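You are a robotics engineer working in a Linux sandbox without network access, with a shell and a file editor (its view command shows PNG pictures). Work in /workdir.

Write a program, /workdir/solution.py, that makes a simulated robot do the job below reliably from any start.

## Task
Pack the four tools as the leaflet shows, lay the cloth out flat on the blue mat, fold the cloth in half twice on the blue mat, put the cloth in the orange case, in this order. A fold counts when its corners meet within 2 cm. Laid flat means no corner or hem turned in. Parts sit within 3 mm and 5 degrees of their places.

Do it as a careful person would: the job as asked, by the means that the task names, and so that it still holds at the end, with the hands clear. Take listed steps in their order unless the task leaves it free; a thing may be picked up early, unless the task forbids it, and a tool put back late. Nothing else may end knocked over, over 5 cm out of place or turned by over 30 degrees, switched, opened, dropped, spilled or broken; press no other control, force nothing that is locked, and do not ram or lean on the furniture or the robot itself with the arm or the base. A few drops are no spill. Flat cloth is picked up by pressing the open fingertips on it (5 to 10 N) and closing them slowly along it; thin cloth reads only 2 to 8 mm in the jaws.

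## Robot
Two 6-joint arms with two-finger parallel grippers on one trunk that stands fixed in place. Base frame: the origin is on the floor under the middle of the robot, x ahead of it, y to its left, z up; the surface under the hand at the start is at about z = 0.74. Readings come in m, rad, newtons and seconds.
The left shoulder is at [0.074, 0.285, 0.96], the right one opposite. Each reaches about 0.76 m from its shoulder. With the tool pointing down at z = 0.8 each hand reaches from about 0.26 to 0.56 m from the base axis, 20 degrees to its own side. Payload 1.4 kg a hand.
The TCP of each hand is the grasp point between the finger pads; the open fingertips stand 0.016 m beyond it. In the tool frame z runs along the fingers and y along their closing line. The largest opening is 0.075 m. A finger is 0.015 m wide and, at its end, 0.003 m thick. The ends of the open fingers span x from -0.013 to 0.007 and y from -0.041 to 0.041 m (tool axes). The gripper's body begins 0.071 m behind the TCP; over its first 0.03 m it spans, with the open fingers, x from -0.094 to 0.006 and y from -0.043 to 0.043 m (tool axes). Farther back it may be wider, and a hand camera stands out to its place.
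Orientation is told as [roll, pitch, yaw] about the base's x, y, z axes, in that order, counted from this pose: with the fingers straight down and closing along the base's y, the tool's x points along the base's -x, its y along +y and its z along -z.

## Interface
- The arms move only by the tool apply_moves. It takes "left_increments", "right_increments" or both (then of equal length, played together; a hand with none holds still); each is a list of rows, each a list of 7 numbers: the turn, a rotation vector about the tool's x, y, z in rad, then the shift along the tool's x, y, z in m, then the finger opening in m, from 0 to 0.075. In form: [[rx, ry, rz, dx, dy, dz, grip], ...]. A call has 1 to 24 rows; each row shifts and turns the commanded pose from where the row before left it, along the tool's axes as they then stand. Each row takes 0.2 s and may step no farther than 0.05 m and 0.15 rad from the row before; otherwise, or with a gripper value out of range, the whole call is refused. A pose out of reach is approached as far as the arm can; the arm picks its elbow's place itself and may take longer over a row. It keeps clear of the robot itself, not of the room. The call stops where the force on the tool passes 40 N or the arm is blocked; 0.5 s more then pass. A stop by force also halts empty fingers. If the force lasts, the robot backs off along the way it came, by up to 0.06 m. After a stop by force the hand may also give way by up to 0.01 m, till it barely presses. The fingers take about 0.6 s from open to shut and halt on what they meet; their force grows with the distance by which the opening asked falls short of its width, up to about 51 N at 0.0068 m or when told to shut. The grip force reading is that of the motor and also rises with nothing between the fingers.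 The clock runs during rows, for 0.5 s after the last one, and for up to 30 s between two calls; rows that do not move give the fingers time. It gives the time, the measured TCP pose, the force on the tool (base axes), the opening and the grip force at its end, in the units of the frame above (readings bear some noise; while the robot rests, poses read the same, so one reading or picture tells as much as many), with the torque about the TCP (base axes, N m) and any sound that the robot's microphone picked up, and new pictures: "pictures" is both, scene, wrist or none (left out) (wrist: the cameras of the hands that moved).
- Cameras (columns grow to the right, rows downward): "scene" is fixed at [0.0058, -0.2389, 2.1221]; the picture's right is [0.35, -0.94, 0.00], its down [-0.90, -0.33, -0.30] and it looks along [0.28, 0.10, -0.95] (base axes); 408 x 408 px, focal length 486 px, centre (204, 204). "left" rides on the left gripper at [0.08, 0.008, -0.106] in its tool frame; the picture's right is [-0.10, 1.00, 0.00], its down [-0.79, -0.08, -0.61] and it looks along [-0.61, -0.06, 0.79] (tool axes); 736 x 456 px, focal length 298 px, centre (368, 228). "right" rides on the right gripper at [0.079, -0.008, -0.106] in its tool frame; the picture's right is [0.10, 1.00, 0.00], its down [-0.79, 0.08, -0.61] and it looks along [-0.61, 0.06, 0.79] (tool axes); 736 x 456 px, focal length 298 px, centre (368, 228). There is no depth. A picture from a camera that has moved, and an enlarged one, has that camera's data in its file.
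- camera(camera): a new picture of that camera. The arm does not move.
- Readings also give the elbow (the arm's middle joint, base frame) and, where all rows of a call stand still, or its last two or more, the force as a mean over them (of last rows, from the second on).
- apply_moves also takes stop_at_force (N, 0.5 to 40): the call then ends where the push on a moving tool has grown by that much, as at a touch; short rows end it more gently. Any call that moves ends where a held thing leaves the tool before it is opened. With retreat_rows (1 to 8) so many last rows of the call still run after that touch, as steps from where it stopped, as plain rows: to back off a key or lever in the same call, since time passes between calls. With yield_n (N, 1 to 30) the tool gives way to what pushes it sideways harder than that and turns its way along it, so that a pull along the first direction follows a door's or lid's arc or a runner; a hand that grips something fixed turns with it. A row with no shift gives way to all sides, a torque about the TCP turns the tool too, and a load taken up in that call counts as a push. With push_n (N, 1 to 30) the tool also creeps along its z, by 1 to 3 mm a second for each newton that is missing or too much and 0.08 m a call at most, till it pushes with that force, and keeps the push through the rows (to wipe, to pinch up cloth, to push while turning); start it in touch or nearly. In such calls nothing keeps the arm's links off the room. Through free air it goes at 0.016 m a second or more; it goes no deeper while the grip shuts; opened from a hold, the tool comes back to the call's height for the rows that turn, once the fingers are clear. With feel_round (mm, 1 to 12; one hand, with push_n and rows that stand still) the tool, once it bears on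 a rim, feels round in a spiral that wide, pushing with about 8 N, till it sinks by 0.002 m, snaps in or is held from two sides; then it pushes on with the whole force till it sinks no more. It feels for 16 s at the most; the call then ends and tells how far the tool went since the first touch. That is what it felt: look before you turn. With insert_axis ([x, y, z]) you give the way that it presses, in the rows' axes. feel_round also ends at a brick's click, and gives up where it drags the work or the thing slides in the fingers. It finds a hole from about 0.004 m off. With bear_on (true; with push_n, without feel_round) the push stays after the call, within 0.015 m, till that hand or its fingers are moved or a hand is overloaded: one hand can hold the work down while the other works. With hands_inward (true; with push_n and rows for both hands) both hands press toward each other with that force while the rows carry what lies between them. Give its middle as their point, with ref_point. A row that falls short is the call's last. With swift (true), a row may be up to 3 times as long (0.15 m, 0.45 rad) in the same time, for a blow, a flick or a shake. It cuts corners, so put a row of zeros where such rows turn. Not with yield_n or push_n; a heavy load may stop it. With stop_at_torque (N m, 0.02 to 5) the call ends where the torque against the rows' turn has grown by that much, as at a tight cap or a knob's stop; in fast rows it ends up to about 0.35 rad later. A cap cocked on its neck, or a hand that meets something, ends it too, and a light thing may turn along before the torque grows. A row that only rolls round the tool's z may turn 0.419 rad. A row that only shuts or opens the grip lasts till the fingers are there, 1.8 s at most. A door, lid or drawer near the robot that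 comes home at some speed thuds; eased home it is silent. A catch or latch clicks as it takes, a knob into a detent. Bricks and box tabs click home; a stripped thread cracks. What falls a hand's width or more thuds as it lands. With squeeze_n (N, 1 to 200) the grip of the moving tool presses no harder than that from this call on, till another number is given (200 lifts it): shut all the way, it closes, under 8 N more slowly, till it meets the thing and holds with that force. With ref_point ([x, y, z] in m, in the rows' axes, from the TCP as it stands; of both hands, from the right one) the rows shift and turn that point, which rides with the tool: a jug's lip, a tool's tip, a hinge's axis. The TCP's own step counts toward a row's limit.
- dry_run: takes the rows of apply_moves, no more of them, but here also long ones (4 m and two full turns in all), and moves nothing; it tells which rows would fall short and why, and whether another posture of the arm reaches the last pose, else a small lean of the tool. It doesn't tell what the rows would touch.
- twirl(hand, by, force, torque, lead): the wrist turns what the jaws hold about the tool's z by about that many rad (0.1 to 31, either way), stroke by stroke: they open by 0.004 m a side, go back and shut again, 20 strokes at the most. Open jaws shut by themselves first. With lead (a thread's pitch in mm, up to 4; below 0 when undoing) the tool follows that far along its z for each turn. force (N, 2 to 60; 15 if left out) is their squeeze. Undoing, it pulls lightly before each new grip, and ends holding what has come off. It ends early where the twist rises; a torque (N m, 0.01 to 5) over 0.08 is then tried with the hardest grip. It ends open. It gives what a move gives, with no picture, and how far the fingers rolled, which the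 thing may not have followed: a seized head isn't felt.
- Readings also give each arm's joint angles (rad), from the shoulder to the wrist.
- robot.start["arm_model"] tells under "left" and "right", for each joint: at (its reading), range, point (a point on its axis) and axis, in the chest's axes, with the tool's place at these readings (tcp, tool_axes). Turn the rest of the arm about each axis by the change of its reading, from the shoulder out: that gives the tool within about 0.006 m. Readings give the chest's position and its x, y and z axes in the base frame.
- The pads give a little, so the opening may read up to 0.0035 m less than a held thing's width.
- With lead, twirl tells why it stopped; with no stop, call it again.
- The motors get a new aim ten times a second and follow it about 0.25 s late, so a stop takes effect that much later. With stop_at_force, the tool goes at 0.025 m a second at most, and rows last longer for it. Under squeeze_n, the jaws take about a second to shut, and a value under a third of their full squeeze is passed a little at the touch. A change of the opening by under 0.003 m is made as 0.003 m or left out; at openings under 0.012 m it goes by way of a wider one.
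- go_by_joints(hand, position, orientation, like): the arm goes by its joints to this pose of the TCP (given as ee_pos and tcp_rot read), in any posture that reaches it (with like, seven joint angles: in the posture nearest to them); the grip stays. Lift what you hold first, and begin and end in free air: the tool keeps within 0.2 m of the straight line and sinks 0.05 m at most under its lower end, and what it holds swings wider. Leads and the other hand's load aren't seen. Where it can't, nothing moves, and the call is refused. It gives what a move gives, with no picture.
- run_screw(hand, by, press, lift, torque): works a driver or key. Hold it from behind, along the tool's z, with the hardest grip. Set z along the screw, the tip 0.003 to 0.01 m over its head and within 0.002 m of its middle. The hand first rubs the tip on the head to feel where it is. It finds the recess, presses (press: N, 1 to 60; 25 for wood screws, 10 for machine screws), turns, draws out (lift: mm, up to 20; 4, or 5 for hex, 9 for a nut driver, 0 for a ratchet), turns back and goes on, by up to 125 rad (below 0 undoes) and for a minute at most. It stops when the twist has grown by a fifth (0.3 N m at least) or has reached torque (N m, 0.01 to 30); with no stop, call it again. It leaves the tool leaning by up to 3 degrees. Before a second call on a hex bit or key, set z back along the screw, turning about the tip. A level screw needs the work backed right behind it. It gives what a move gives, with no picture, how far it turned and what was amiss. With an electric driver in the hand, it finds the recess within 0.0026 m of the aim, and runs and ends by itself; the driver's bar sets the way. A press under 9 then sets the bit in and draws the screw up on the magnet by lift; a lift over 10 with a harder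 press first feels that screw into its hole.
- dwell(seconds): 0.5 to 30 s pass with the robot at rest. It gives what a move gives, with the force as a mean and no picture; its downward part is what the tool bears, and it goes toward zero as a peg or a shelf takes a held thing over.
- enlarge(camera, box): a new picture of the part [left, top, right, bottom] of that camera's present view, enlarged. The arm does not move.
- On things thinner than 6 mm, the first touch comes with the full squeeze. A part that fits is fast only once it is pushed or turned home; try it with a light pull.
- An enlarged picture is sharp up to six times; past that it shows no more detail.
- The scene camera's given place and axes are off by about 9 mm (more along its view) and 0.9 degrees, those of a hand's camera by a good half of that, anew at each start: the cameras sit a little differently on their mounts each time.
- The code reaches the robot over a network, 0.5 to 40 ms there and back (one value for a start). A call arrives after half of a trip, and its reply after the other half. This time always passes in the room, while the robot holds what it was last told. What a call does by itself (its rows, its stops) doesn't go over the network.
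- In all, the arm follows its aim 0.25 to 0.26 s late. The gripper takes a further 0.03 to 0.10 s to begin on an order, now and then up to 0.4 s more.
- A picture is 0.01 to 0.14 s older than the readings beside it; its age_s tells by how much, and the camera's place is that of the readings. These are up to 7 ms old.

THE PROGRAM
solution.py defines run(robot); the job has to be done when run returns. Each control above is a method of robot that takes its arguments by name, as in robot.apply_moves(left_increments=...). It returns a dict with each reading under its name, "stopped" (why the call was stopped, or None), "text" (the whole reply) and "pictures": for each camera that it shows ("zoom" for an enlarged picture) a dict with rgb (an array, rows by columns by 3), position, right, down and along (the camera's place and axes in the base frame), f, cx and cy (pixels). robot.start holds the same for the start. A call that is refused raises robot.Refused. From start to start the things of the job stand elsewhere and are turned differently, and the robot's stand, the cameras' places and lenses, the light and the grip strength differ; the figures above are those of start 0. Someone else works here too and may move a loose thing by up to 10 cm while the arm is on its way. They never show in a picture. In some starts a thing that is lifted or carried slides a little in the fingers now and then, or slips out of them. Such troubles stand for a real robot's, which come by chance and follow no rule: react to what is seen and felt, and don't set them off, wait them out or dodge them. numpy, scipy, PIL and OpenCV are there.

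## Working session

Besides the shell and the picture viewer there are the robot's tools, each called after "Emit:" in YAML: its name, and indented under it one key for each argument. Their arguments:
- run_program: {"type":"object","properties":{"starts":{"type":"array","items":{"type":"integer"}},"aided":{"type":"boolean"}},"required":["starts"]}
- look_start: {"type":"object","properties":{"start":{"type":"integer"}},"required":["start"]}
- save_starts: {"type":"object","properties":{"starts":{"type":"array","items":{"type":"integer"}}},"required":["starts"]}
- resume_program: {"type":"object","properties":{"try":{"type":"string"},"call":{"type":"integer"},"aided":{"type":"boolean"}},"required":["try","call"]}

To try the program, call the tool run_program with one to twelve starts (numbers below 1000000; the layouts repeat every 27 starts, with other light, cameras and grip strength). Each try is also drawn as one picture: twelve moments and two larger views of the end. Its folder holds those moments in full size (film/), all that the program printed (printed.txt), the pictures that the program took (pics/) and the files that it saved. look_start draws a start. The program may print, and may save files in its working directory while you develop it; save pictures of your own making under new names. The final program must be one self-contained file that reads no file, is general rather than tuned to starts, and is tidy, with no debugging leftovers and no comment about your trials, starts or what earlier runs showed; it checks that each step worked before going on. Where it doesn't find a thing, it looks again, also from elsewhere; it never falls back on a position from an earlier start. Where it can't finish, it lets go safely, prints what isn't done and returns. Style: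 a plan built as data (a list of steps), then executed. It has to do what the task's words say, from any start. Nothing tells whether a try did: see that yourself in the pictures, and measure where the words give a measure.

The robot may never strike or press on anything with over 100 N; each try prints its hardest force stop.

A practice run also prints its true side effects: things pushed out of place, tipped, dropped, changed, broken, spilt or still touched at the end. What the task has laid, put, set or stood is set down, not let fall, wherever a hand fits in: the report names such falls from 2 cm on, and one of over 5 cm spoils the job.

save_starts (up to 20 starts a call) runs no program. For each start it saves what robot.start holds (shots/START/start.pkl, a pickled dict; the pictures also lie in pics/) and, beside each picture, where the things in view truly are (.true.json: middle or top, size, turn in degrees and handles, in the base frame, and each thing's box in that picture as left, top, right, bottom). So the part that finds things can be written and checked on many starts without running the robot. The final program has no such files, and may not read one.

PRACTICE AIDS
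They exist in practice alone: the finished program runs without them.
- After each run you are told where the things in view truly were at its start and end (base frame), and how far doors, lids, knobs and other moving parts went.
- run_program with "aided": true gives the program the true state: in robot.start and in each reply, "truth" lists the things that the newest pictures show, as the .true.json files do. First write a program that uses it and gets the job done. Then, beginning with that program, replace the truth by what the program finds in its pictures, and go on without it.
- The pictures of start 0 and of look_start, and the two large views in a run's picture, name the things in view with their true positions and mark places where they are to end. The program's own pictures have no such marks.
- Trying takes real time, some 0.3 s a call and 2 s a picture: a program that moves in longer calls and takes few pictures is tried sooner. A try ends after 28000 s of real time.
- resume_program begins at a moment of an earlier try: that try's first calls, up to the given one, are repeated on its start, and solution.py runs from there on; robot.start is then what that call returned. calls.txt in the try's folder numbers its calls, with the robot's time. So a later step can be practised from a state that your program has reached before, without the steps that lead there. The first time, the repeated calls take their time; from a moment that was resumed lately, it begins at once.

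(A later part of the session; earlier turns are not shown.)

View /workdir/dev/m1.png

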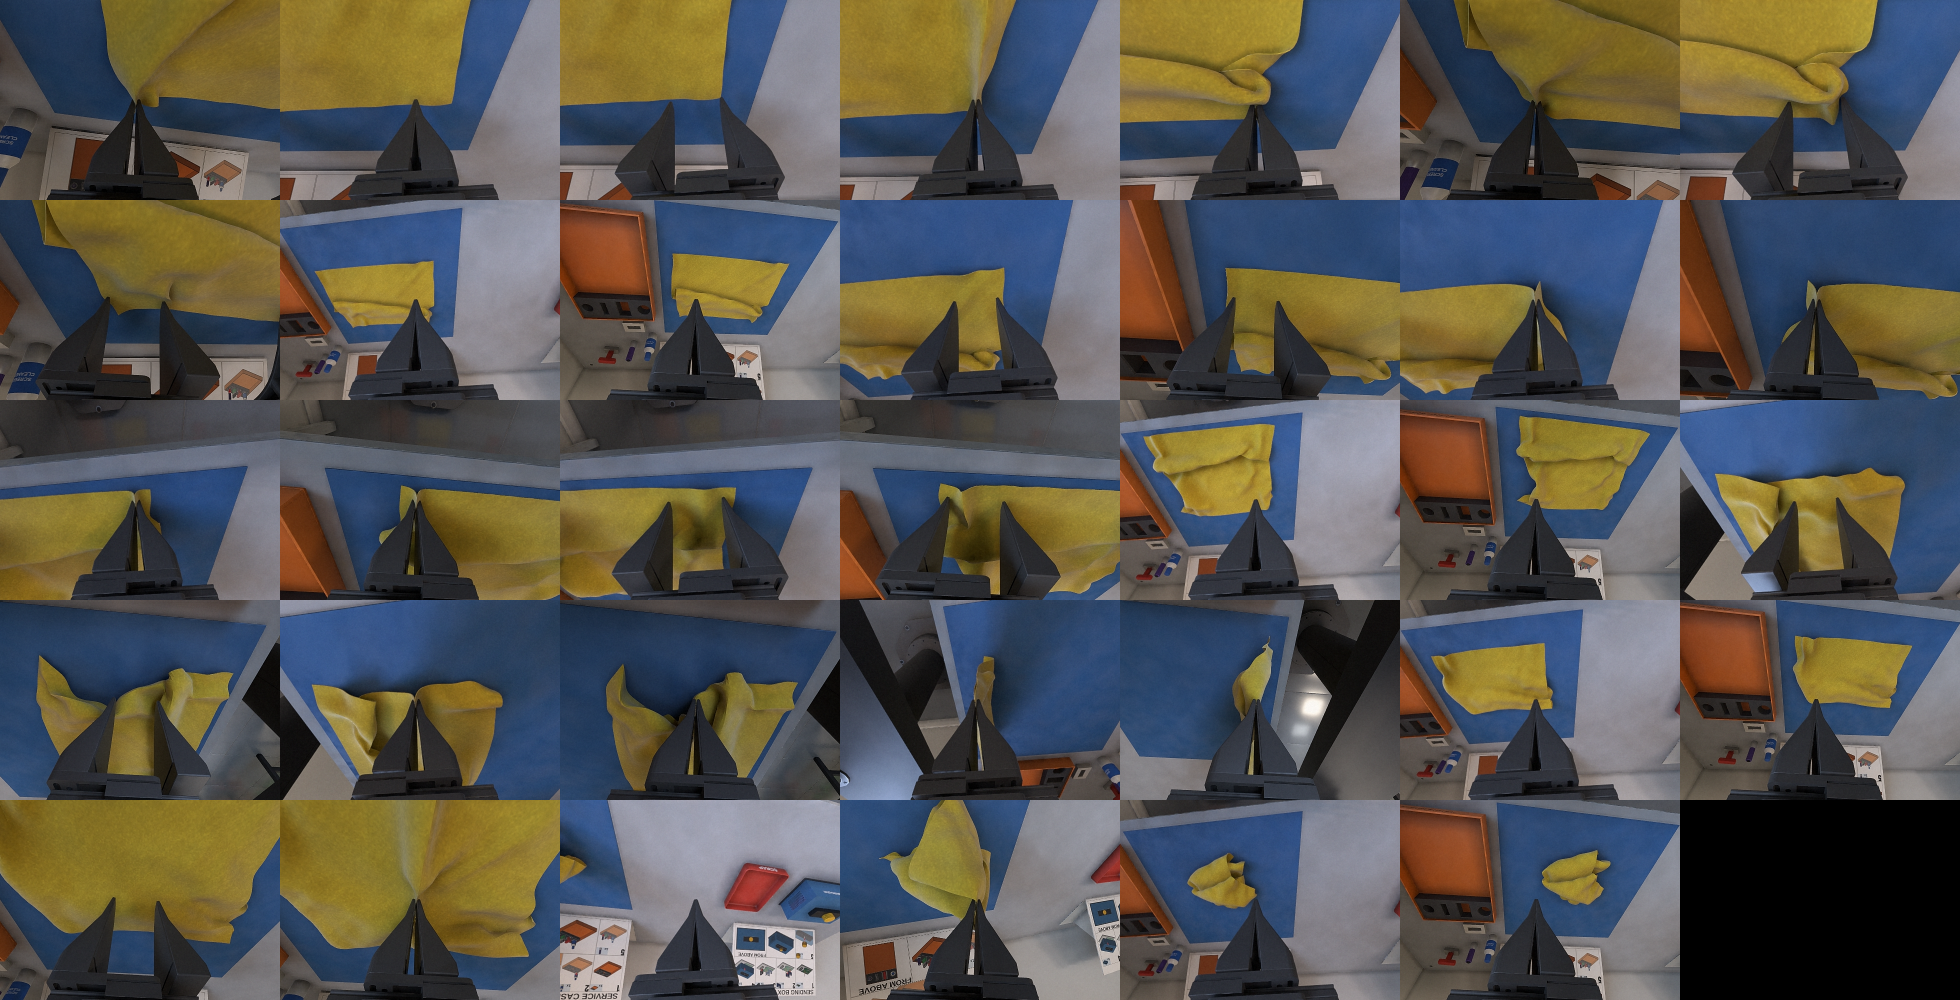

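```bash
cd /workdir/dev; ls -la . src; wc -l src/*; cat build.py; cat x0.py; cat e11.py
```

```text
.:
total 10092
drwxr-xr-x 3 agent agent    4096 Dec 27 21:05 .
drwxr-xr-x 7 agent agent    4096 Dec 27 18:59 ..
-rw-r--r-- 1 agent agent    4274 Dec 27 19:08 an1.py
-rw-r--r-- 1 agent agent    2189 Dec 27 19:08 an2.py
-rw-r--r-- 1 agent agent    2621 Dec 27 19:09 an3.py
-rw-r--r-- 1 agent agent     719 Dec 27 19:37 build.py
-rw-r--r-- 1 agent agent    1011 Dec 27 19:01 e1.py
-rw-r--r-- 1 agent agent    2759 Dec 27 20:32 e10.py
-rw-r--r-- 1 agent agent     343 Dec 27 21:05 e11.py
-rw-r--r-- 1 agent agent    1140 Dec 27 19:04 e2.py
-rw-r--r-- 1 agent agent    1337 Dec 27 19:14 e3.py
-rw-r--r-- 1 agent agent    1680 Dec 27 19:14 e3b.py
-rw-r--r-- 1 agent agent    1617 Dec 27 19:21 e4.py
-rw-r--r-- 1 agent agent    1829 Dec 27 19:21 e4b.py
-rw-r--r-- 1 agent agent    4287 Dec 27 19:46 e5.py
-rw-r--r-- 1 agent agent    5118 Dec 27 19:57 e6.py
-rw-r--r-- 1 agent agent    4372 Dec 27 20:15 e7.py
-rw-r--r-- 1 agent agent    1550 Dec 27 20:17 e8.py
-rw-r--r-- 1 agent agent    3168 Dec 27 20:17 e9.py
-rw-r--r-- 1 agent agent    1253 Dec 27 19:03 kin0.py
-rw-r--r-- 1 agent agent    2861 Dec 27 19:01 lib0.py
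-rw-r--r-- 1 agent agent    4562 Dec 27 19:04 lib1.py
-rw-r--r-- 1 agent agent 2706092 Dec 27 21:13 m1.png
-rw-r--r-- 1 agent agent 2978640 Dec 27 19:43 m2.png
-rw-r--r-- 1 agent agent    5938 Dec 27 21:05 mock.py
-rw-r--r-- 1 agent agent     313 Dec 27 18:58 mont.py
-rw-r--r-- 1 agent agent 4412407 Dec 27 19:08 poses.pkl
-rw-r--r-- 1 agent agent     175 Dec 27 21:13 q1.py
-rw-r--r-- 1 agent agent   68621 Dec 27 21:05 sol.py
drwxr-xr-x 2 agent agent    4096 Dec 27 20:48 src
-rw-r--r-- 1 agent agent     506 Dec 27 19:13 t1.py
-rw-r--r-- 1 agent agent    1174 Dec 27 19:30 t2.py
-rw-r--r-- 1 agent agent     673 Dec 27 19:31 t3.py
-rw-r--r-- 1 agent agent     819 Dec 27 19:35 t4.py
-rw-r--r-- 1 agent agent    3890 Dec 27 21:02 tools.py
-rw-r--r-- 1 agent agent    2423 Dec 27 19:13 views.py
-rw-r--r-- 1 agent agent    2401 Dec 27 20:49 x0.py

src:
total 92
drwxr-xr-x 2 agent agent  4096 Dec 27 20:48 .
drwxr-xr-x 3 agent agent  4096 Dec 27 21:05 ..
-rw-r--r-- 1 agent agent  3572 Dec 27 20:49 05_dbg.py
-rw-r--r-- 1 agent agent  4974 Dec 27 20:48 10_geometry.py
-rw-r--r-- 1 agent agent  3143 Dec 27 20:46 15_shapes.py
-rw-r--r-- 1 agent agent  8884 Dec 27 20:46 20_vision.py
-rw-r--r-- 1 agent agent  6468 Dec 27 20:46 30_arm.py
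-rw-r--r-- 1 agent agent 14916 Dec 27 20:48 40_rig.py
-rw-r--r-- 1 agent agent  5867 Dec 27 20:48 60_sheet.py
-rw-r--r-- 1 agent agent 20796 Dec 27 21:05 70_cloth.py
   63 src/05_dbg.py
  165 src/10_geometry.py
   61 src/15_shapes.py
  205 src/20_vision.py
  141 src/30_arm.py
  263 src/40_rig.py
  107 src/60_sheet.py
  386 src/70_cloth.py
 1391 total
import sys,glob,re
args=[a for a in sys.argv[1:] if not a.startswith('-')]
final='--final' in sys.argv
parts=[p for p in sorted(glob.glob('/workdir/dev/src/*.py')) if '05_dbg' not in p]
src=''.join(open(p).read() for p in parts)
if final: src=''.join(l for l in src.splitlines(True) if not l.rstrip().endswith('#dbg')).rstrip()+'\n'
else:
    src=src.replace('\nTABLE_Z =','\n'+open('/workdir/dev/src/05_dbg.py').read()+'\nTABLE_Z =',1)
    open('/workdir/dev/sol.py','w').write(src)
    for a in args: src+='\n'+open('/workdir/dev/'+a).read()
if not final and '--lib' not in sys.argv: src+='\nrun=_guard(run)\n'
compile(src,'solution.py','exec')
if '--lib' not in sys.argv: open('/workdir/solution.py','w').write(src)
import glob as _glob
def cached(rig,robot):
    for f in sorted(_glob.glob('/workdir/runs/*/calib*.pkl'))[::-1]+_glob.glob('/workdir/runs/011_start*/state0028.pkl'):
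        st=_thaw(_pickle.load(open(f,'rb')))
        if np.allclose(st['scene']['position'],robot.start['pictures']['scene']['position']):
            for h,a in rig.arms.items():
                for k in('model','spread','sightings'): setattr(a,k,st['arms'][h][k])
            rig.mat=st['rig']['mat'];DBG.truth.update({**st['truth'],**DBG.truth});return True
def find_state(robot):
    best=None
    for f in sorted(_glob.glob('/workdir/runs/*/state*.pkl'))[::-1][:600]:
        st=_pickle.load(open(f,'rb'))
        d=sum(norm(st['arms'][h]['reading'][0]-robot.start[h+'_ee_pos']) for h in SIDE)+abs(st.get('t',robot.start['time_s'])-robot.start['time_s'])*0.002
        if d<0.003 and (best is None or d<best[0]): best=d,f
    print(best[1][-32:]);return DBG.resume(robot,best[1])
def resync(rig):
    for h,a in rig.arms.items():
        p,R=a.reading;r=rig.robot.go_by_joints(hand=h,position=[float(x) for x in p],orientation=[float(x) for x in Rotation.from_matrix(R@DOWN).as_euler('xyz')]);a.command=(p,R);a.read(r)
def blocks(rig):
    T=DBG.truth;l=T['case leaflet'];rig.blocks['leaflet']=Block([*l['centre'][:2],np.radians(l['yaw']+90)],(0.0965,0.21),1.005,lean=0.4)
    rig.blocks['case']=Block([*T['service case']['centre'][:2],0],(0.143,0.106),0.776)
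VIEWS=[[0.41, 0.04, 0.9, 0.27, 0.5, -0.08],[0.35, 0.15, 0.9, 1.16, 0.52, 0.67],[0.36, 0.34, 0.89, -0.09, -0.21, 0.6],[0.3, 0.19, 0.95, 1.44, -0.1, 0.42],[0.5, 0.26, 0.95, 0.73, 0.24, 0.95],[0.39, 0.3, 0.9, 1.43, 0.63, -0.62]]
def park0(rig,h): rig.go(h,[0.3,0.42*SIDE[h],1.0],aim(0.3*SIDE[h],0.3),by_joints=True)
def calibrate0(rig,robot,hands=('right','left')):
    rig.mat=m=find_mat([View(robot.start['pictures'][c]) for c in('scene','left','right')])
    if DBG.truth: rig.mat=m=np.r_[DBG.truth['blue mat']['top'][:2],0]
    for h in SIDE: rig.look(h)
    park0(rig,'left')
    for h in hands:
        s=SIDE[h]
        for c in VIEWS:
            rig.go(h,[c[0]+0.5*(m[0]-0.41),m[1]*0.8+s*c[1],c[2]],aim(-s*c[3],c[4],-s*c[5]),by_joints=True,rest=1)
            rig.look(h)
        if h!=hands[-1]: park0(rig,h)
    DBG.dump('calib',dict(arms={h:vars(a) for h,a in rig.arms.items()},rig=dict(mat=rig.mat),truth=DBG.truth,scene=dict(position=DBG.scene['position'])))
def run(robot):
    rig,_=find_state(robot);DBG.n-=1;resync(rig)
    sheet=watch_mat(rig);tr=np.array([1.0,0])
    for i in range(2):
        tr=lay_by_edge(rig,sheet,tr);sheet=watch_mat(rig);DBG.log('flat',lies_flat(rig,sheet));DBG.checkpoint()
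    sheet=fold_once(rig,sheet);DBG.checkpoint()
    sheet=fold_again(rig,sheet);DBG.checkpoint()
```

```bash
cd /workdir/dev; cat src/00* src/05* src/10* src/15* src/20*
```

```text
import pickle as _pickle, time as _time, json as _json
def _freeze(o):
    if isinstance(o,dict): return {k:_freeze(v) for k,v in o.items()}
    if type(o) in(list,tuple): return type(o)(_freeze(v) for v in o)
    if globals().get(type(o).__name__) is type(o) and hasattr(o,'__dict__'): return {'__cls__':type(o).__name__,**_freeze(vars(o))}
    return o
def _thaw(o):
    if isinstance(o,dict):
        d={k:_thaw(v) for k,v in o.items()}
        if '__cls__' in d:
            c=globals()[d.pop('__cls__')];x=c.__new__(c);vars(x).update(d);return x
        return d
    if type(o) in(list,tuple): return type(o)(_thaw(v) for v in o)
    return o
class _Proxy:
    def __init__(s,r): s._r=r; s.start=r.start; s.Refused=r.Refused
    def __getattr__(s,n):
        f=getattr(s._r,n)
        def g(**k):
            t=_time.time(); r=f(**k); DBG.n+=1; DBG.real+=_time.time()-t
            if r.get('truth'):
                for x in r['truth']: DBG.truth[x['name']]=x
            if 'time_s' in r: DBG.t=r['time_s']
            odd=[f'{a}: {r[a]}' for a in r if 'out of reach' in a or 'sound' in a or 'heard' in a]
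            if r.get('stopped'): odd.append('STOP '+r['stopped'])
            if odd and n!='dry_run': DBG.log('!!',*odd)
            return r
        return g
class _Dbg:
    f=None;n=0;t=0;real=0;truth={};k=0;t0=_time.time()
    def start(s,rig):
        s.rig=rig; s.raw=rig.robot; s.scene=getattr(s,'scene',None) or rig.robot.start['pictures']['scene']; rig.robot=_Proxy(rig.robot); s.f=open('dbg.txt','w')
        for x in rig.robot.start.get('truth') or []: s.truth[x['name']]=x
    def log(s,*a):
        print(f'[{s.n} {s.t:.0f}s {_time.time()-s.t0:.0f}r]',*a,file=s.f,flush=True)
    def view(s,hand,v,pic):
        a=s.rig.arms.get(hand)
        d=dict(hand=hand,n=s.n,p=v.p,R=v.R,f=v.f,centre=v.centre,gain=v.gain,mat=s.rig.mat,truth=dict(s.truth))
        if a: d.update(pose=a.pose,lens=a.lens(),opening=a.opening,q=a.q,model=a.model,poses={h:(b.pose,b.opening) for h,b in s.rig.arms.items()})
        _pickle.dump(d,open(f'v{s.n:04d}.pkl','wb')); v.n=s.n
    def cloth(s,tag):
        c=s.truth.get('cloth')
        if c: s.log('cloth',tag,(np.array(c['own_corners'])*1000).round().astype(int).tolist(),c['lies_open'],c['top_z'])
    def image(s,name,im):
        cv2.imwrite(f'd{s.n:04d}_{name}.jpg',np.clip(im,0,255).astype(np.uint8)[...,::-1] if im.ndim==3 else np.clip(im,0,255).astype(np.uint8),[cv2.IMWRITE_JPEG_QUALITY,90])
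    def dump(s,name,obj): _pickle.dump(_freeze(obj),open(f'{name}{s.n:04d}.pkl','wb'))
    def checkpoint(s,**extra):
        s.rig.robot.dwell(seconds=0.5)
        st=dict(arms={h:vars(a) for h,a in s.rig.arms.items()},rig={k:v for k,v in vars(s.rig).items() if k not in('robot','arms','reply')},n=s.n,t=s.t,extra=extra,truth=s.truth,scene=dict(position=s.scene['position']))
        _pickle.dump(_freeze(st),open(f'state{s.n:04d}.pkl','wb')); s.log('checkpoint',s.n,*extra)
    def resume(s,robot,path):
        st=_thaw(_pickle.load(open(path,'rb')));rig=Rig.__new__(Rig);vars(rig).update(st['rig']);rig.robot=robot;rig.reply=robot.start;rig.arms={}
        for h,d in st['arms'].items(): rig.arms[h]=Arm.__new__(Arm);vars(rig.arms[h]).update(d)
        s.truth=st['truth'];s.n=st['n'];s.scene=st['scene'];s.start(rig)
        return rig,st['extra']
DBG=_Dbg()

def _guard(f):
    def run(robot):
        try: f(robot)
        except Exception as e:
            import traceback;DBG.log(traceback.format_exc());print('EXC',repr(e)[:100],[x.lineno for x in traceback.extract_tb(e.__traceback__)])
    return run
"""Pack the service case, spread the cloth, fold it twice and put it in the case."""
import functools
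import itertools

import cv2
import numpy as np
from scipy import ndimage, optimize
from scipy.spatial import cKDTree
from scipy.spatial.transform import Rotation

TABLE_Z = 0.740
MAT_Z = 0.742
MAT_HALF = np.array([0.200, 0.205])
OPEN = 0.075
TIP = 0.016
UP = np.array([0.0, 0.0, 1.0])
SIDE = {"left": 1, "right": -1}
OTHER = {"left": "right", "right": "left"}


class Trouble(Exception):
    """A step did not have the wanted result."""


# ---------------------------------------------------------------- geometry

DOWN = np.diag([-1.0, 1.0, -1.0])


def rot_x(a):
    c, s = np.cos(a), np.sin(a)
    return np.array([[1, 0, 0], [0, c, -s], [0, s, c]])


def rot_y(a):
    c, s = np.cos(a), np.sin(a)
    return np.array([[c, 0, s], [0, 1, 0], [-s, 0, c]])


def rot_z(a):
    c, s = np.cos(a), np.sin(a)
    return np.array([[c, -s, 0], [s, c, 0], [0, 0, 1]])


def exp_rot(v):
    return cv2.Rodrigues(np.array(v, float))[0]


def log_rot(R):
    return Rotation.from_matrix(R).as_rotvec()


def aim(heading=0.0, tilt=0.0, spin=0.0, bank=0.0):
    """Tool axes with the fingers tilted from the vertical toward a heading."""
    return rot_z(heading) @ rot_y(-tilt) @ rot_x(bank) @ rot_z(spin) @ DOWN


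def norm(v):
    return np.linalg.norm(v, axis=-1)


def unit(v):
    v = np.asarray(v, float)
    return v / (norm(v)[..., None] + 1e-12)


def at(xy, z):
    """The point or points xy at the height z."""
    xy = np.asarray(xy, float)[..., :2]
    return np.concatenate([xy, np.broadcast_to(np.asarray(z, float)[..., None], xy.shape[:-1] + (1,))], -1)


def bearing(v):
    return np.arctan2(v[1], v[0])


def along(angle):
    return np.array([np.cos(angle), np.sin(angle)])


def left_of(v):
    return np.stack([-v[..., 1], v[..., 0]], -1)


def wrap(angle, period=2 * np.pi):
    return (angle + period / 2) % period - period / 2


def place(pose, points):
    """Points of a thing that stands at pose = (x, y, yaw), in the base frame."""
    points = np.asarray(points, float)
    n = points.shape[-1]
    return points @ rot_z(pose[2])[:n, :n].T + np.array([pose[0], pose[1], 0.0])[:n]


def rectangle(half):
    return np.array([[-1, -1], [1, -1], [1, 1], [-1, 1]]) * np.asarray(half)


# -------------------------------------------------------------- kinematics

JOINT_LOW = np.array([-2.583, -1.536, 0.035, -1.536, 0.035, -2.059])
JOINT_HIGH = np.array([3.019, 2.059, 3.054, 1.536, 3.107, 2.059])
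UPPER_ARM, FOREARM, WRIST = 0.264, np.array([0.245, 0.0, 0.06]), 0.074
WRIST_TO_TCP = np.array([0.044, 0.0, 0.1663])


def shoulder(hand):
    return np.array([0.06, 0.3 * SIDE[hand], 0.96])


def forward(hand, q):
    """TCP position, tool axes, and a point on and the direction of each joint's axis."""
    s = SIDE[hand]
    R = rot_z(-s * q[0])
    points, axes = [shoulder(hand)], [-s * UP]
    for link, turn in (([0.02, 0, 0], q[1]), ([0, 0, UPPER_ARM], q[2] - np.pi / 2), (FOREARM, q[3] - np.pi / 2)):
        points.append(points[-1] + R @ link)
        axes.append(R[:, 1])
        R = R @ rot_y(turn)
    points += [points[-1] - WRIST * R[:, 2]] * 2
    axes.append(s * R[:, 0])
    R = R @ rot_x(s * (q[4] - np.pi / 2))
    axes.append(s * R[:, 2])
    R = R @ rot_z(s * q[5]) @ DOWN
    return points[-1] + R @ WRIST_TO_TCP, R, np.array(points), np.array(axes)


def inverse(hand, p, R):
    """Elbow-up joint angles for a tool pose, or None if it is too far."""
    s = SIDE[hand]
    w = p - R @ WRIST_TO_TCP - shoulder(hand)
    heading = bearing(w)
    M = rot_z(-heading) @ R @ DOWN
    pitch = np.arctan2(M[0, 2], M[2, 2])
    x = np.hypot(w[0], w[1]) - 0.02 + WRIST * np.sin(pitch)
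    z = w[2] + WRIST * np.cos(pitch)
    fore = norm(FOREARM)
    c = (x * x + z * z - UPPER_ARM ** 2 - fore ** 2) / (2 * UPPER_ARM * fore)
    if abs(c) >= 1:
        return None
    bend = np.arccos(c)
    lift = np.arctan2(x, z) - np.arctan2(fore * np.sin(bend), UPPER_ARM + fore * c)
    elbow = bend + np.arctan2(FOREARM[2], FOREARM[0])
    return np.array([-s * heading, lift, elbow, pitch + np.pi - lift - elbow,
                     np.pi / 2 - s * np.arcsin(np.clip(M[1, 2], -1, 1)), s * np.arctan2(M[1, 0], M[1, 1])])


def joint_room(q):
    """How far a posture is from the nearest joint limit and from the stretched elbow."""
    if q is None:
        return -1.0
    return min((q - JOINT_LOW).min(), (JOINT_HIGH - q).min(), q[2] - 0.40)


def gravity_torque(hand, q):
    p, R, points, axes = forward(hand, q)
    centres = np.array([points[0], points[1:3].mean(0), points[2:4].mean(0), points[4],
                        points[4] + 0.03 * R[:, 2], p + R @ [-0.035, 0, -0.1]])
    weights = -9.81 * np.array([0, 1.2, 1.0, 0.45, 0.4, 0.7])
    total = np.cumsum(weights[::-1])[::-1]
    lever = np.cumsum((centres * weights[:, None])[::-1], 0)[::-1] - points * total[:, None]
    return lever[:, 1] * axes[:, 0] - lever[:, 0] * axes[:, 1]


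# ------------------------------------------------------------------ shapes

def box(xs, ys, zs):
    return np.array([[x, y, z] for x in xs for y in ys for z in zs], float)


# Cross-sections of a finger: z, least x, greatest x, thickness.
FINGER = ((0.016, -0.007, 0.008, 0.003), (0.0, -0.013, 0.008, 0.006), (-0.02, -0.030, 0.008, 0.012),
          (-0.036, -0.055, 0.008, 0.019), (-0.048, -0.094, 0.008, 0.024), (-0.064, -0.094, 0.008, 0.028))
HAND_BODY = [box((-0.094, 0.004), (-0.045, 0.045), (-0.058, -0.075)),
             box((-0.090, 0.000), (-0.043, 0.043), (-0.075, -0.098)),
             box((-0.075, -0.013), (-0.031, 0.031), (-0.098, -0.200))]
HAND_CAMERA = [box((-0.020, 0.080), (-0.012, 0.012), (-0.115, -0.130)),
               box((0.070, 0.104), (-0.022, 0.022), (-0.103, -0.138))]
HAND_BALLS = np.array([[0, 0, 0.002, 0.018], [-0.014, 0, -0.03, 0.03], [-0.044, 0, -0.125, 0.04],
                       [0.03, 0, -0.122, 0.02], [0.087, 0, -0.12, 0.028]]
                      + [[x, y, -0.075, 0.03] for x in (-0.072, -0.045, -0.016) for y in (-0.022, 0.022)])
PLATFORM = box((-0.155, 0.155), (-0.47, 0.47), (0.79, 0.865))
LATTICE = np.array([np.einsum("i,j,k->ijk", [1 - a, a], [1 - b, b], [1 - c, c]).ravel()
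                    for a, b, c in box(np.linspace(0, 1, 4), (0, 0.5, 1), (0, 0.5, 1))])


def finger_solids(opening):
    solids = []
    for side in (-1, 1):
        rings = [box((low, high), (side * opening / 2, side * (opening / 2 + thick)), (z,))
                 for z, low, high, thick in FINGER]
        solids += [np.stack(pair, 1).reshape(8, 3) for pair in zip(rings, rings[1:])]
    return solids


@functools.lru_cache(maxsize=None)
def hand_points(opening_mm):
    return np.vstack([LATTICE @ solid for solid in finger_solids(opening_mm / 1000) + HAND_BODY + HAND_CAMERA])


def link_balls(p, R, joints):
    """Centres and radii of balls that cover an arm from its fingertips to its shoulder."""
    links = np.vstack([np.linspace(a, b, n) for a, b, n in zip(joints[1:4], joints[2:5], (6, 6, 2))])
    return np.vstack([HAND_BALLS[:, :3] @ R.T + p, links]), np.r_[HAND_BALLS[:, 3], [0.055] * 11, [0.045] * 3]


class Block:
    """An upright obstacle: a box at pose (x, y, yaw), rounded by radius; its -x face may lean back."""

    def __init__(self, pose, half, top, bottom=TABLE_Z, radius=0.0, lean=0.0):
        self.pose, self.half, self.top, self.bottom = np.array(pose, float), np.array(half, float), top, bottom
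        self.radius, self.lean = radius, lean

    def distance(self, points):
        local = (points[..., :2] - self.pose[:2]) @ rot_z(self.pose[2])[:2, :2]
        z = points[..., 2]
        beyond = np.abs(local) - self.half
        if self.lean:
            face = (-self.half[0] - local[..., 0]) * np.cos(self.lean) + (z - self.bottom) * np.sin(self.lean)
            beyond[..., 0] = np.maximum(beyond[..., 0], face)
        flat = norm(np.maximum(beyond, 0)) + np.minimum(beyond.max(-1), 0) - self.radius
        rise = np.maximum(z - self.top, self.bottom - z)
        return np.hypot(np.maximum(flat, 0), np.maximum(rise, 0)) + np.minimum(np.maximum(flat, rise), 0)


# ---------------------------------------------------------------- pictures

class View:
    """A picture with the best known pose of its camera."""

    def __init__(self, picture, gain=None):
        rgb = picture["rgb"].astype(np.float32)
        self.gain = white_balance(rgb) if gain is None else gain
        self.rgb = cv2.GaussianBlur(rgb * self.gain, (0, 0), 0.7)
        self.size = np.array(rgb.shape[1::-1])
        self.f = float(picture["f"])
        self.centre = np.array([picture["cx"], picture["cy"]], float) - 0.5
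        self.p = np.array(picture["position"], float)
        self.R = Rotation.from_matrix(np.array([picture[k] for k in ("right", "down", "along")]).T).as_matrix()
        self.blocked = np.zeros(rgb.shape[:2], bool)

    def pixels(self, points):
        x = (np.asarray(points) - self.p) @ self.R
        return self.f * x[..., :2] / np.maximum(x[..., 2:], 1e-3) + self.centre

    def sight(self, pixels):
        """Lines of sight in the camera's axes, with a depth of one."""
        return at((np.asarray(pixels, float) - self.centre) / self.f, 1.0)

    def on_level(self, pixels, z):
        rays = self.sight(pixels) @ self.R.T
        return self.p + rays * ((z - self.p[2]) / np.minimum(rays[..., 2], -1e-3))[..., None]

    def sample(self, image, pixels, outside=0.0):
        where = [pixels[..., 1], pixels[..., 0]]
        if image.ndim == 3:
            return np.stack([self.sample(image[..., k], pixels, outside) for k in range(image.shape[2])], -1)
        return ndimage.map_coordinates(image.view(np.uint8) if image.dtype == bool else image, where,
                                       output=np.float32, order=1, cval=outside)

    def free(self, pixels):
        return self.sample(self.blocked, pixels, 1.0) < 0.01

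    def shadow(self, solids):
        """The mask of the pixels that convex solids cover."""
        mask = np.zeros(self.size[::-1], np.uint8)
        for solid in solids:
            depth = (solid - self.p) @ self.R[:, 2] - 0.005
            front, back = np.flatnonzero(depth > 0), np.flatnonzero(depth <= 0)
            cuts = [solid[i] + (solid[j] - solid[i]) * depth[i] / (depth[i] - depth[j]) for i in front for j in back]
            if len(front):
                corners = np.clip(self.pixels(np.vstack([solid[front]] + cuts)), -3e4, 3e4)
                cv2.fillConvexPoly(mask, cv2.convexHull(np.round(corners).astype(np.int32)), 1)
        return mask > 0

    def shift(self, twist):
        self.p = self.p + twist[:3]
        self.R = exp_rot(twist[3:]) @ self.R


def white_balance(rgb):
    """Channel gains that make the table and the walls a neutral grey."""
    px = rgb[::4, ::4].reshape(-1, 3)
    px = px[(px.min(1) > 60) & (px.max(1) < 245)]
    gain = np.ones(3, np.float32)
    for spread in (0.3, 0.15):
        scaled = px * gain
        grey = px[np.ptp(scaled, axis=1) < spread * scaled.max(1)]
        if len(grey) > 50:
            gain = 1 / np.median(grey / grey.mean(1, keepdims=True), 0)
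    return gain.astype(np.float32)


def contrast(a, b):
    return (a - b) / (a + b + 10)


def is_mat(rgb):
    r, g, b = np.moveaxis(rgb, -1, 0)
    return (contrast(b, r) > 0.22) & (contrast(g, r) > 0.09) & (b > 40)


def is_table(rgb):
    return (rgb.min(-1) > 62) & (np.ptp(rgb, axis=-1) < 0.22 * rgb.max(-1))


def is_cloth(rgb):
    r, g, b = np.moveaxis(rgb, -1, 0)
    return (contrast(g, b) > 0.2) & (g > 0.72 * r) & (g < 1.15 * r)


def is_yellowish(rgb):
    r, g, b = np.moveaxis(rgb, -1, 0)
    return (g > 1.5 * b) & (g > 0.6 * r)


def is_orange(rgb):
    r, g, b = np.moveaxis(rgb, -1, 0)
    return (contrast(r, b) > 0.25) & (g < 0.7 * r) & (g - b > 0.14 * (r - b))


def grown(mask, pixels):
    """A mask grown by so many pixels, or shrunk if they are below zero."""
    size = 2 * int(round(abs(pixels))) + 1
    disc = cv2.getStructuringElement(cv2.MORPH_ELLIPSE, (size, size))
    return (cv2.dilate if pixels > 0 else cv2.erode)(mask.astype(np.uint8), disc) > 0


def patches(mask, least):
    """The connected patches of a mask with at least so many pixels, largest first."""
    count, labels, stats, _ = cv2.connectedComponentsWithStats(mask.astype(np.uint8))
    order = sorted(range(1, count), key=lambda i: -stats[i, 4])
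    return [labels == i for i in order if stats[i, 4] >= least]


def outline(mask, step=1):
    """Outer boundary pixels of a mask and their outward normals."""
    contours, _ = cv2.findContours(mask.astype(np.uint8), cv2.RETR_EXTERNAL, cv2.CHAIN_APPROX_NONE)
    if not contours:
        return np.zeros((0, 2)), np.zeros((0, 2))
    points = np.vstack([c[::step, 0] for c in contours])
    soft = cv2.GaussianBlur(mask.astype(np.float32), (0, 0), 2.5)
    slope = np.dstack([cv2.Sobel(soft, cv2.CV_32F, 1, 0), cv2.Sobel(soft, cv2.CV_32F, 0, 1)])
    return points.astype(float), -unit(slope[points[:, 1], points[:, 0]])


def steepest(profiles, offsets):
    """Where along each profile its values fall fastest, and by how much they fall there."""
    fall = profiles[:, :-1] - profiles[:, 1:]
    middles = (offsets[:-1] + offsets[1:]) / 2
    near = np.abs(middles - middles[fall.argmax(1)][:, None]) <= 4 * (offsets[1] - offsets[0])
    weights = np.maximum(fall - 0.3 * fall.max(1, keepdims=True), 0) * near
    return weights @ middles / (weights.sum(1) + 1e-9), (fall * near).sum(1)


def mat_border(view):
    """Pixels where the mat meets the bare table, and their outward normals."""
    mask = sum(patches(is_mat(view.rgb) & ~view.blocked, 600), np.zeros(view.blocked.shape, int))
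    points, normals = outline(mask, 3)
    offsets = np.arange(-5, 5.1, 0.5)
    line = points[:, None] + offsets[:, None] * normals[:, None]
    colours = view.sample(view.rgb, line)
    good = is_table(colours[:, -3:].mean(1)) & view.free(line).all(1)
    shift, _ = steepest(colours[..., 2] - colours[..., 0], offsets)
    return (points + shift[:, None] * normals)[good], normals[good]


def border_on_table(view, border):
    points, normals = border
    spots = view.on_level(points, MAT_Z)[:, :2]
    ahead = view.on_level(points + left_of(normals), MAT_Z)[:, :2]
    return spots, left_of(unit(ahead - spots))


def find_mat(views):
    """The mat's rough pose (x, y, yaw), or None if too little of its border is in view."""
    spots, normals = map(np.vstack, zip(*[border_on_table(v, mat_border(v)) for v in views]))
    near = norm(spots) < 1.0
    spots, normals = spots[near], normals[near]
    if len(spots) < 40:
        return None
    yaw = np.angle(np.exp(4j * np.arctan2(normals[:, 1], normals[:, 0])).sum()) / 4
    middle = []
    for axis, half in zip((along(yaw), left_of(along(yaw))), MAT_HALF):
        facing = normals @ axis
        votes = (spots @ axis - np.sign(facing) * half)[np.abs(facing) > 0.97]
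        if len(votes) < 15:
            return None
        support = (np.abs(votes - votes[:, None]) < 0.02).sum(1)
        middle.append(np.median(votes[np.abs(votes - votes[support.argmax()]) < 0.05]))
    return np.r_[place((0, 0, yaw), middle), yaw]


def line_misfit(view, sights, starts, ends):
    """Distances (px) of lines of sight from projected edges, and their slopes by the camera's twist."""
    plane = np.cross(starts - view.p, ends - view.p)
    scale = view.f / norm((plane @ view.R)[:, :2])
    rays = sights @ view.R.T
    slopes = np.hstack([np.cross(rays, ends - starts), np.cross(rays, plane)])
    return (plane * rays).sum(1) * scale, slopes * scale[:, None]


def register(view, mat, spread):
    """Move a view's camera till the mat's border fits; spread is the covariance of its pose before.

    Returns the information matrix and the gradient that the border gives, or None.
    """
    border = mat_border(view)
    if len(border[0]) < 25:
        return None
    corners = at(place(mat, rectangle(MAT_HALF)), MAT_Z)
    outward = -left_of(unit(np.roll(corners, -1, 0) - corners)[:, :2])
    sights = view.sight(border[0])
    prior, moved, before = np.linalg.inv(spread), np.zeros(6), (view.p, view.R)
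    first = 3 * view.f * np.sqrt(np.trace(spread[3:, 3:]))
    for scale in np.r_[np.geomspace(max(first / 2, 2), 1, 8), 1, 1]:
        spots, normals = border_on_table(view, border)
        side = (normals @ outward.T).argmax(1)
        misfit, slopes = line_misfit(view, sights, corners[side], corners[(side + 1) % 4])
        weights = ((normals * outward[side]).sum(1) > 0.9) / (1 + (misfit / scale) ** 2) ** 2 / (1.5 * scale) ** 2
        information, gradient = slopes.T @ (slopes * weights[:, None]), slopes.T @ (weights * misfit)
        step = -np.linalg.solve(information + prior, gradient + prior @ moved)
        view.shift(step)
        moved += step
    if (np.abs(misfit) < 1).sum() < max(25, 0.4 * len(misfit)) or moved @ prior @ moved > 60:
        view.p, view.R = before
        return None
    return information, gradient + information @ step

cat: 'src/00*': No such file or directory
```

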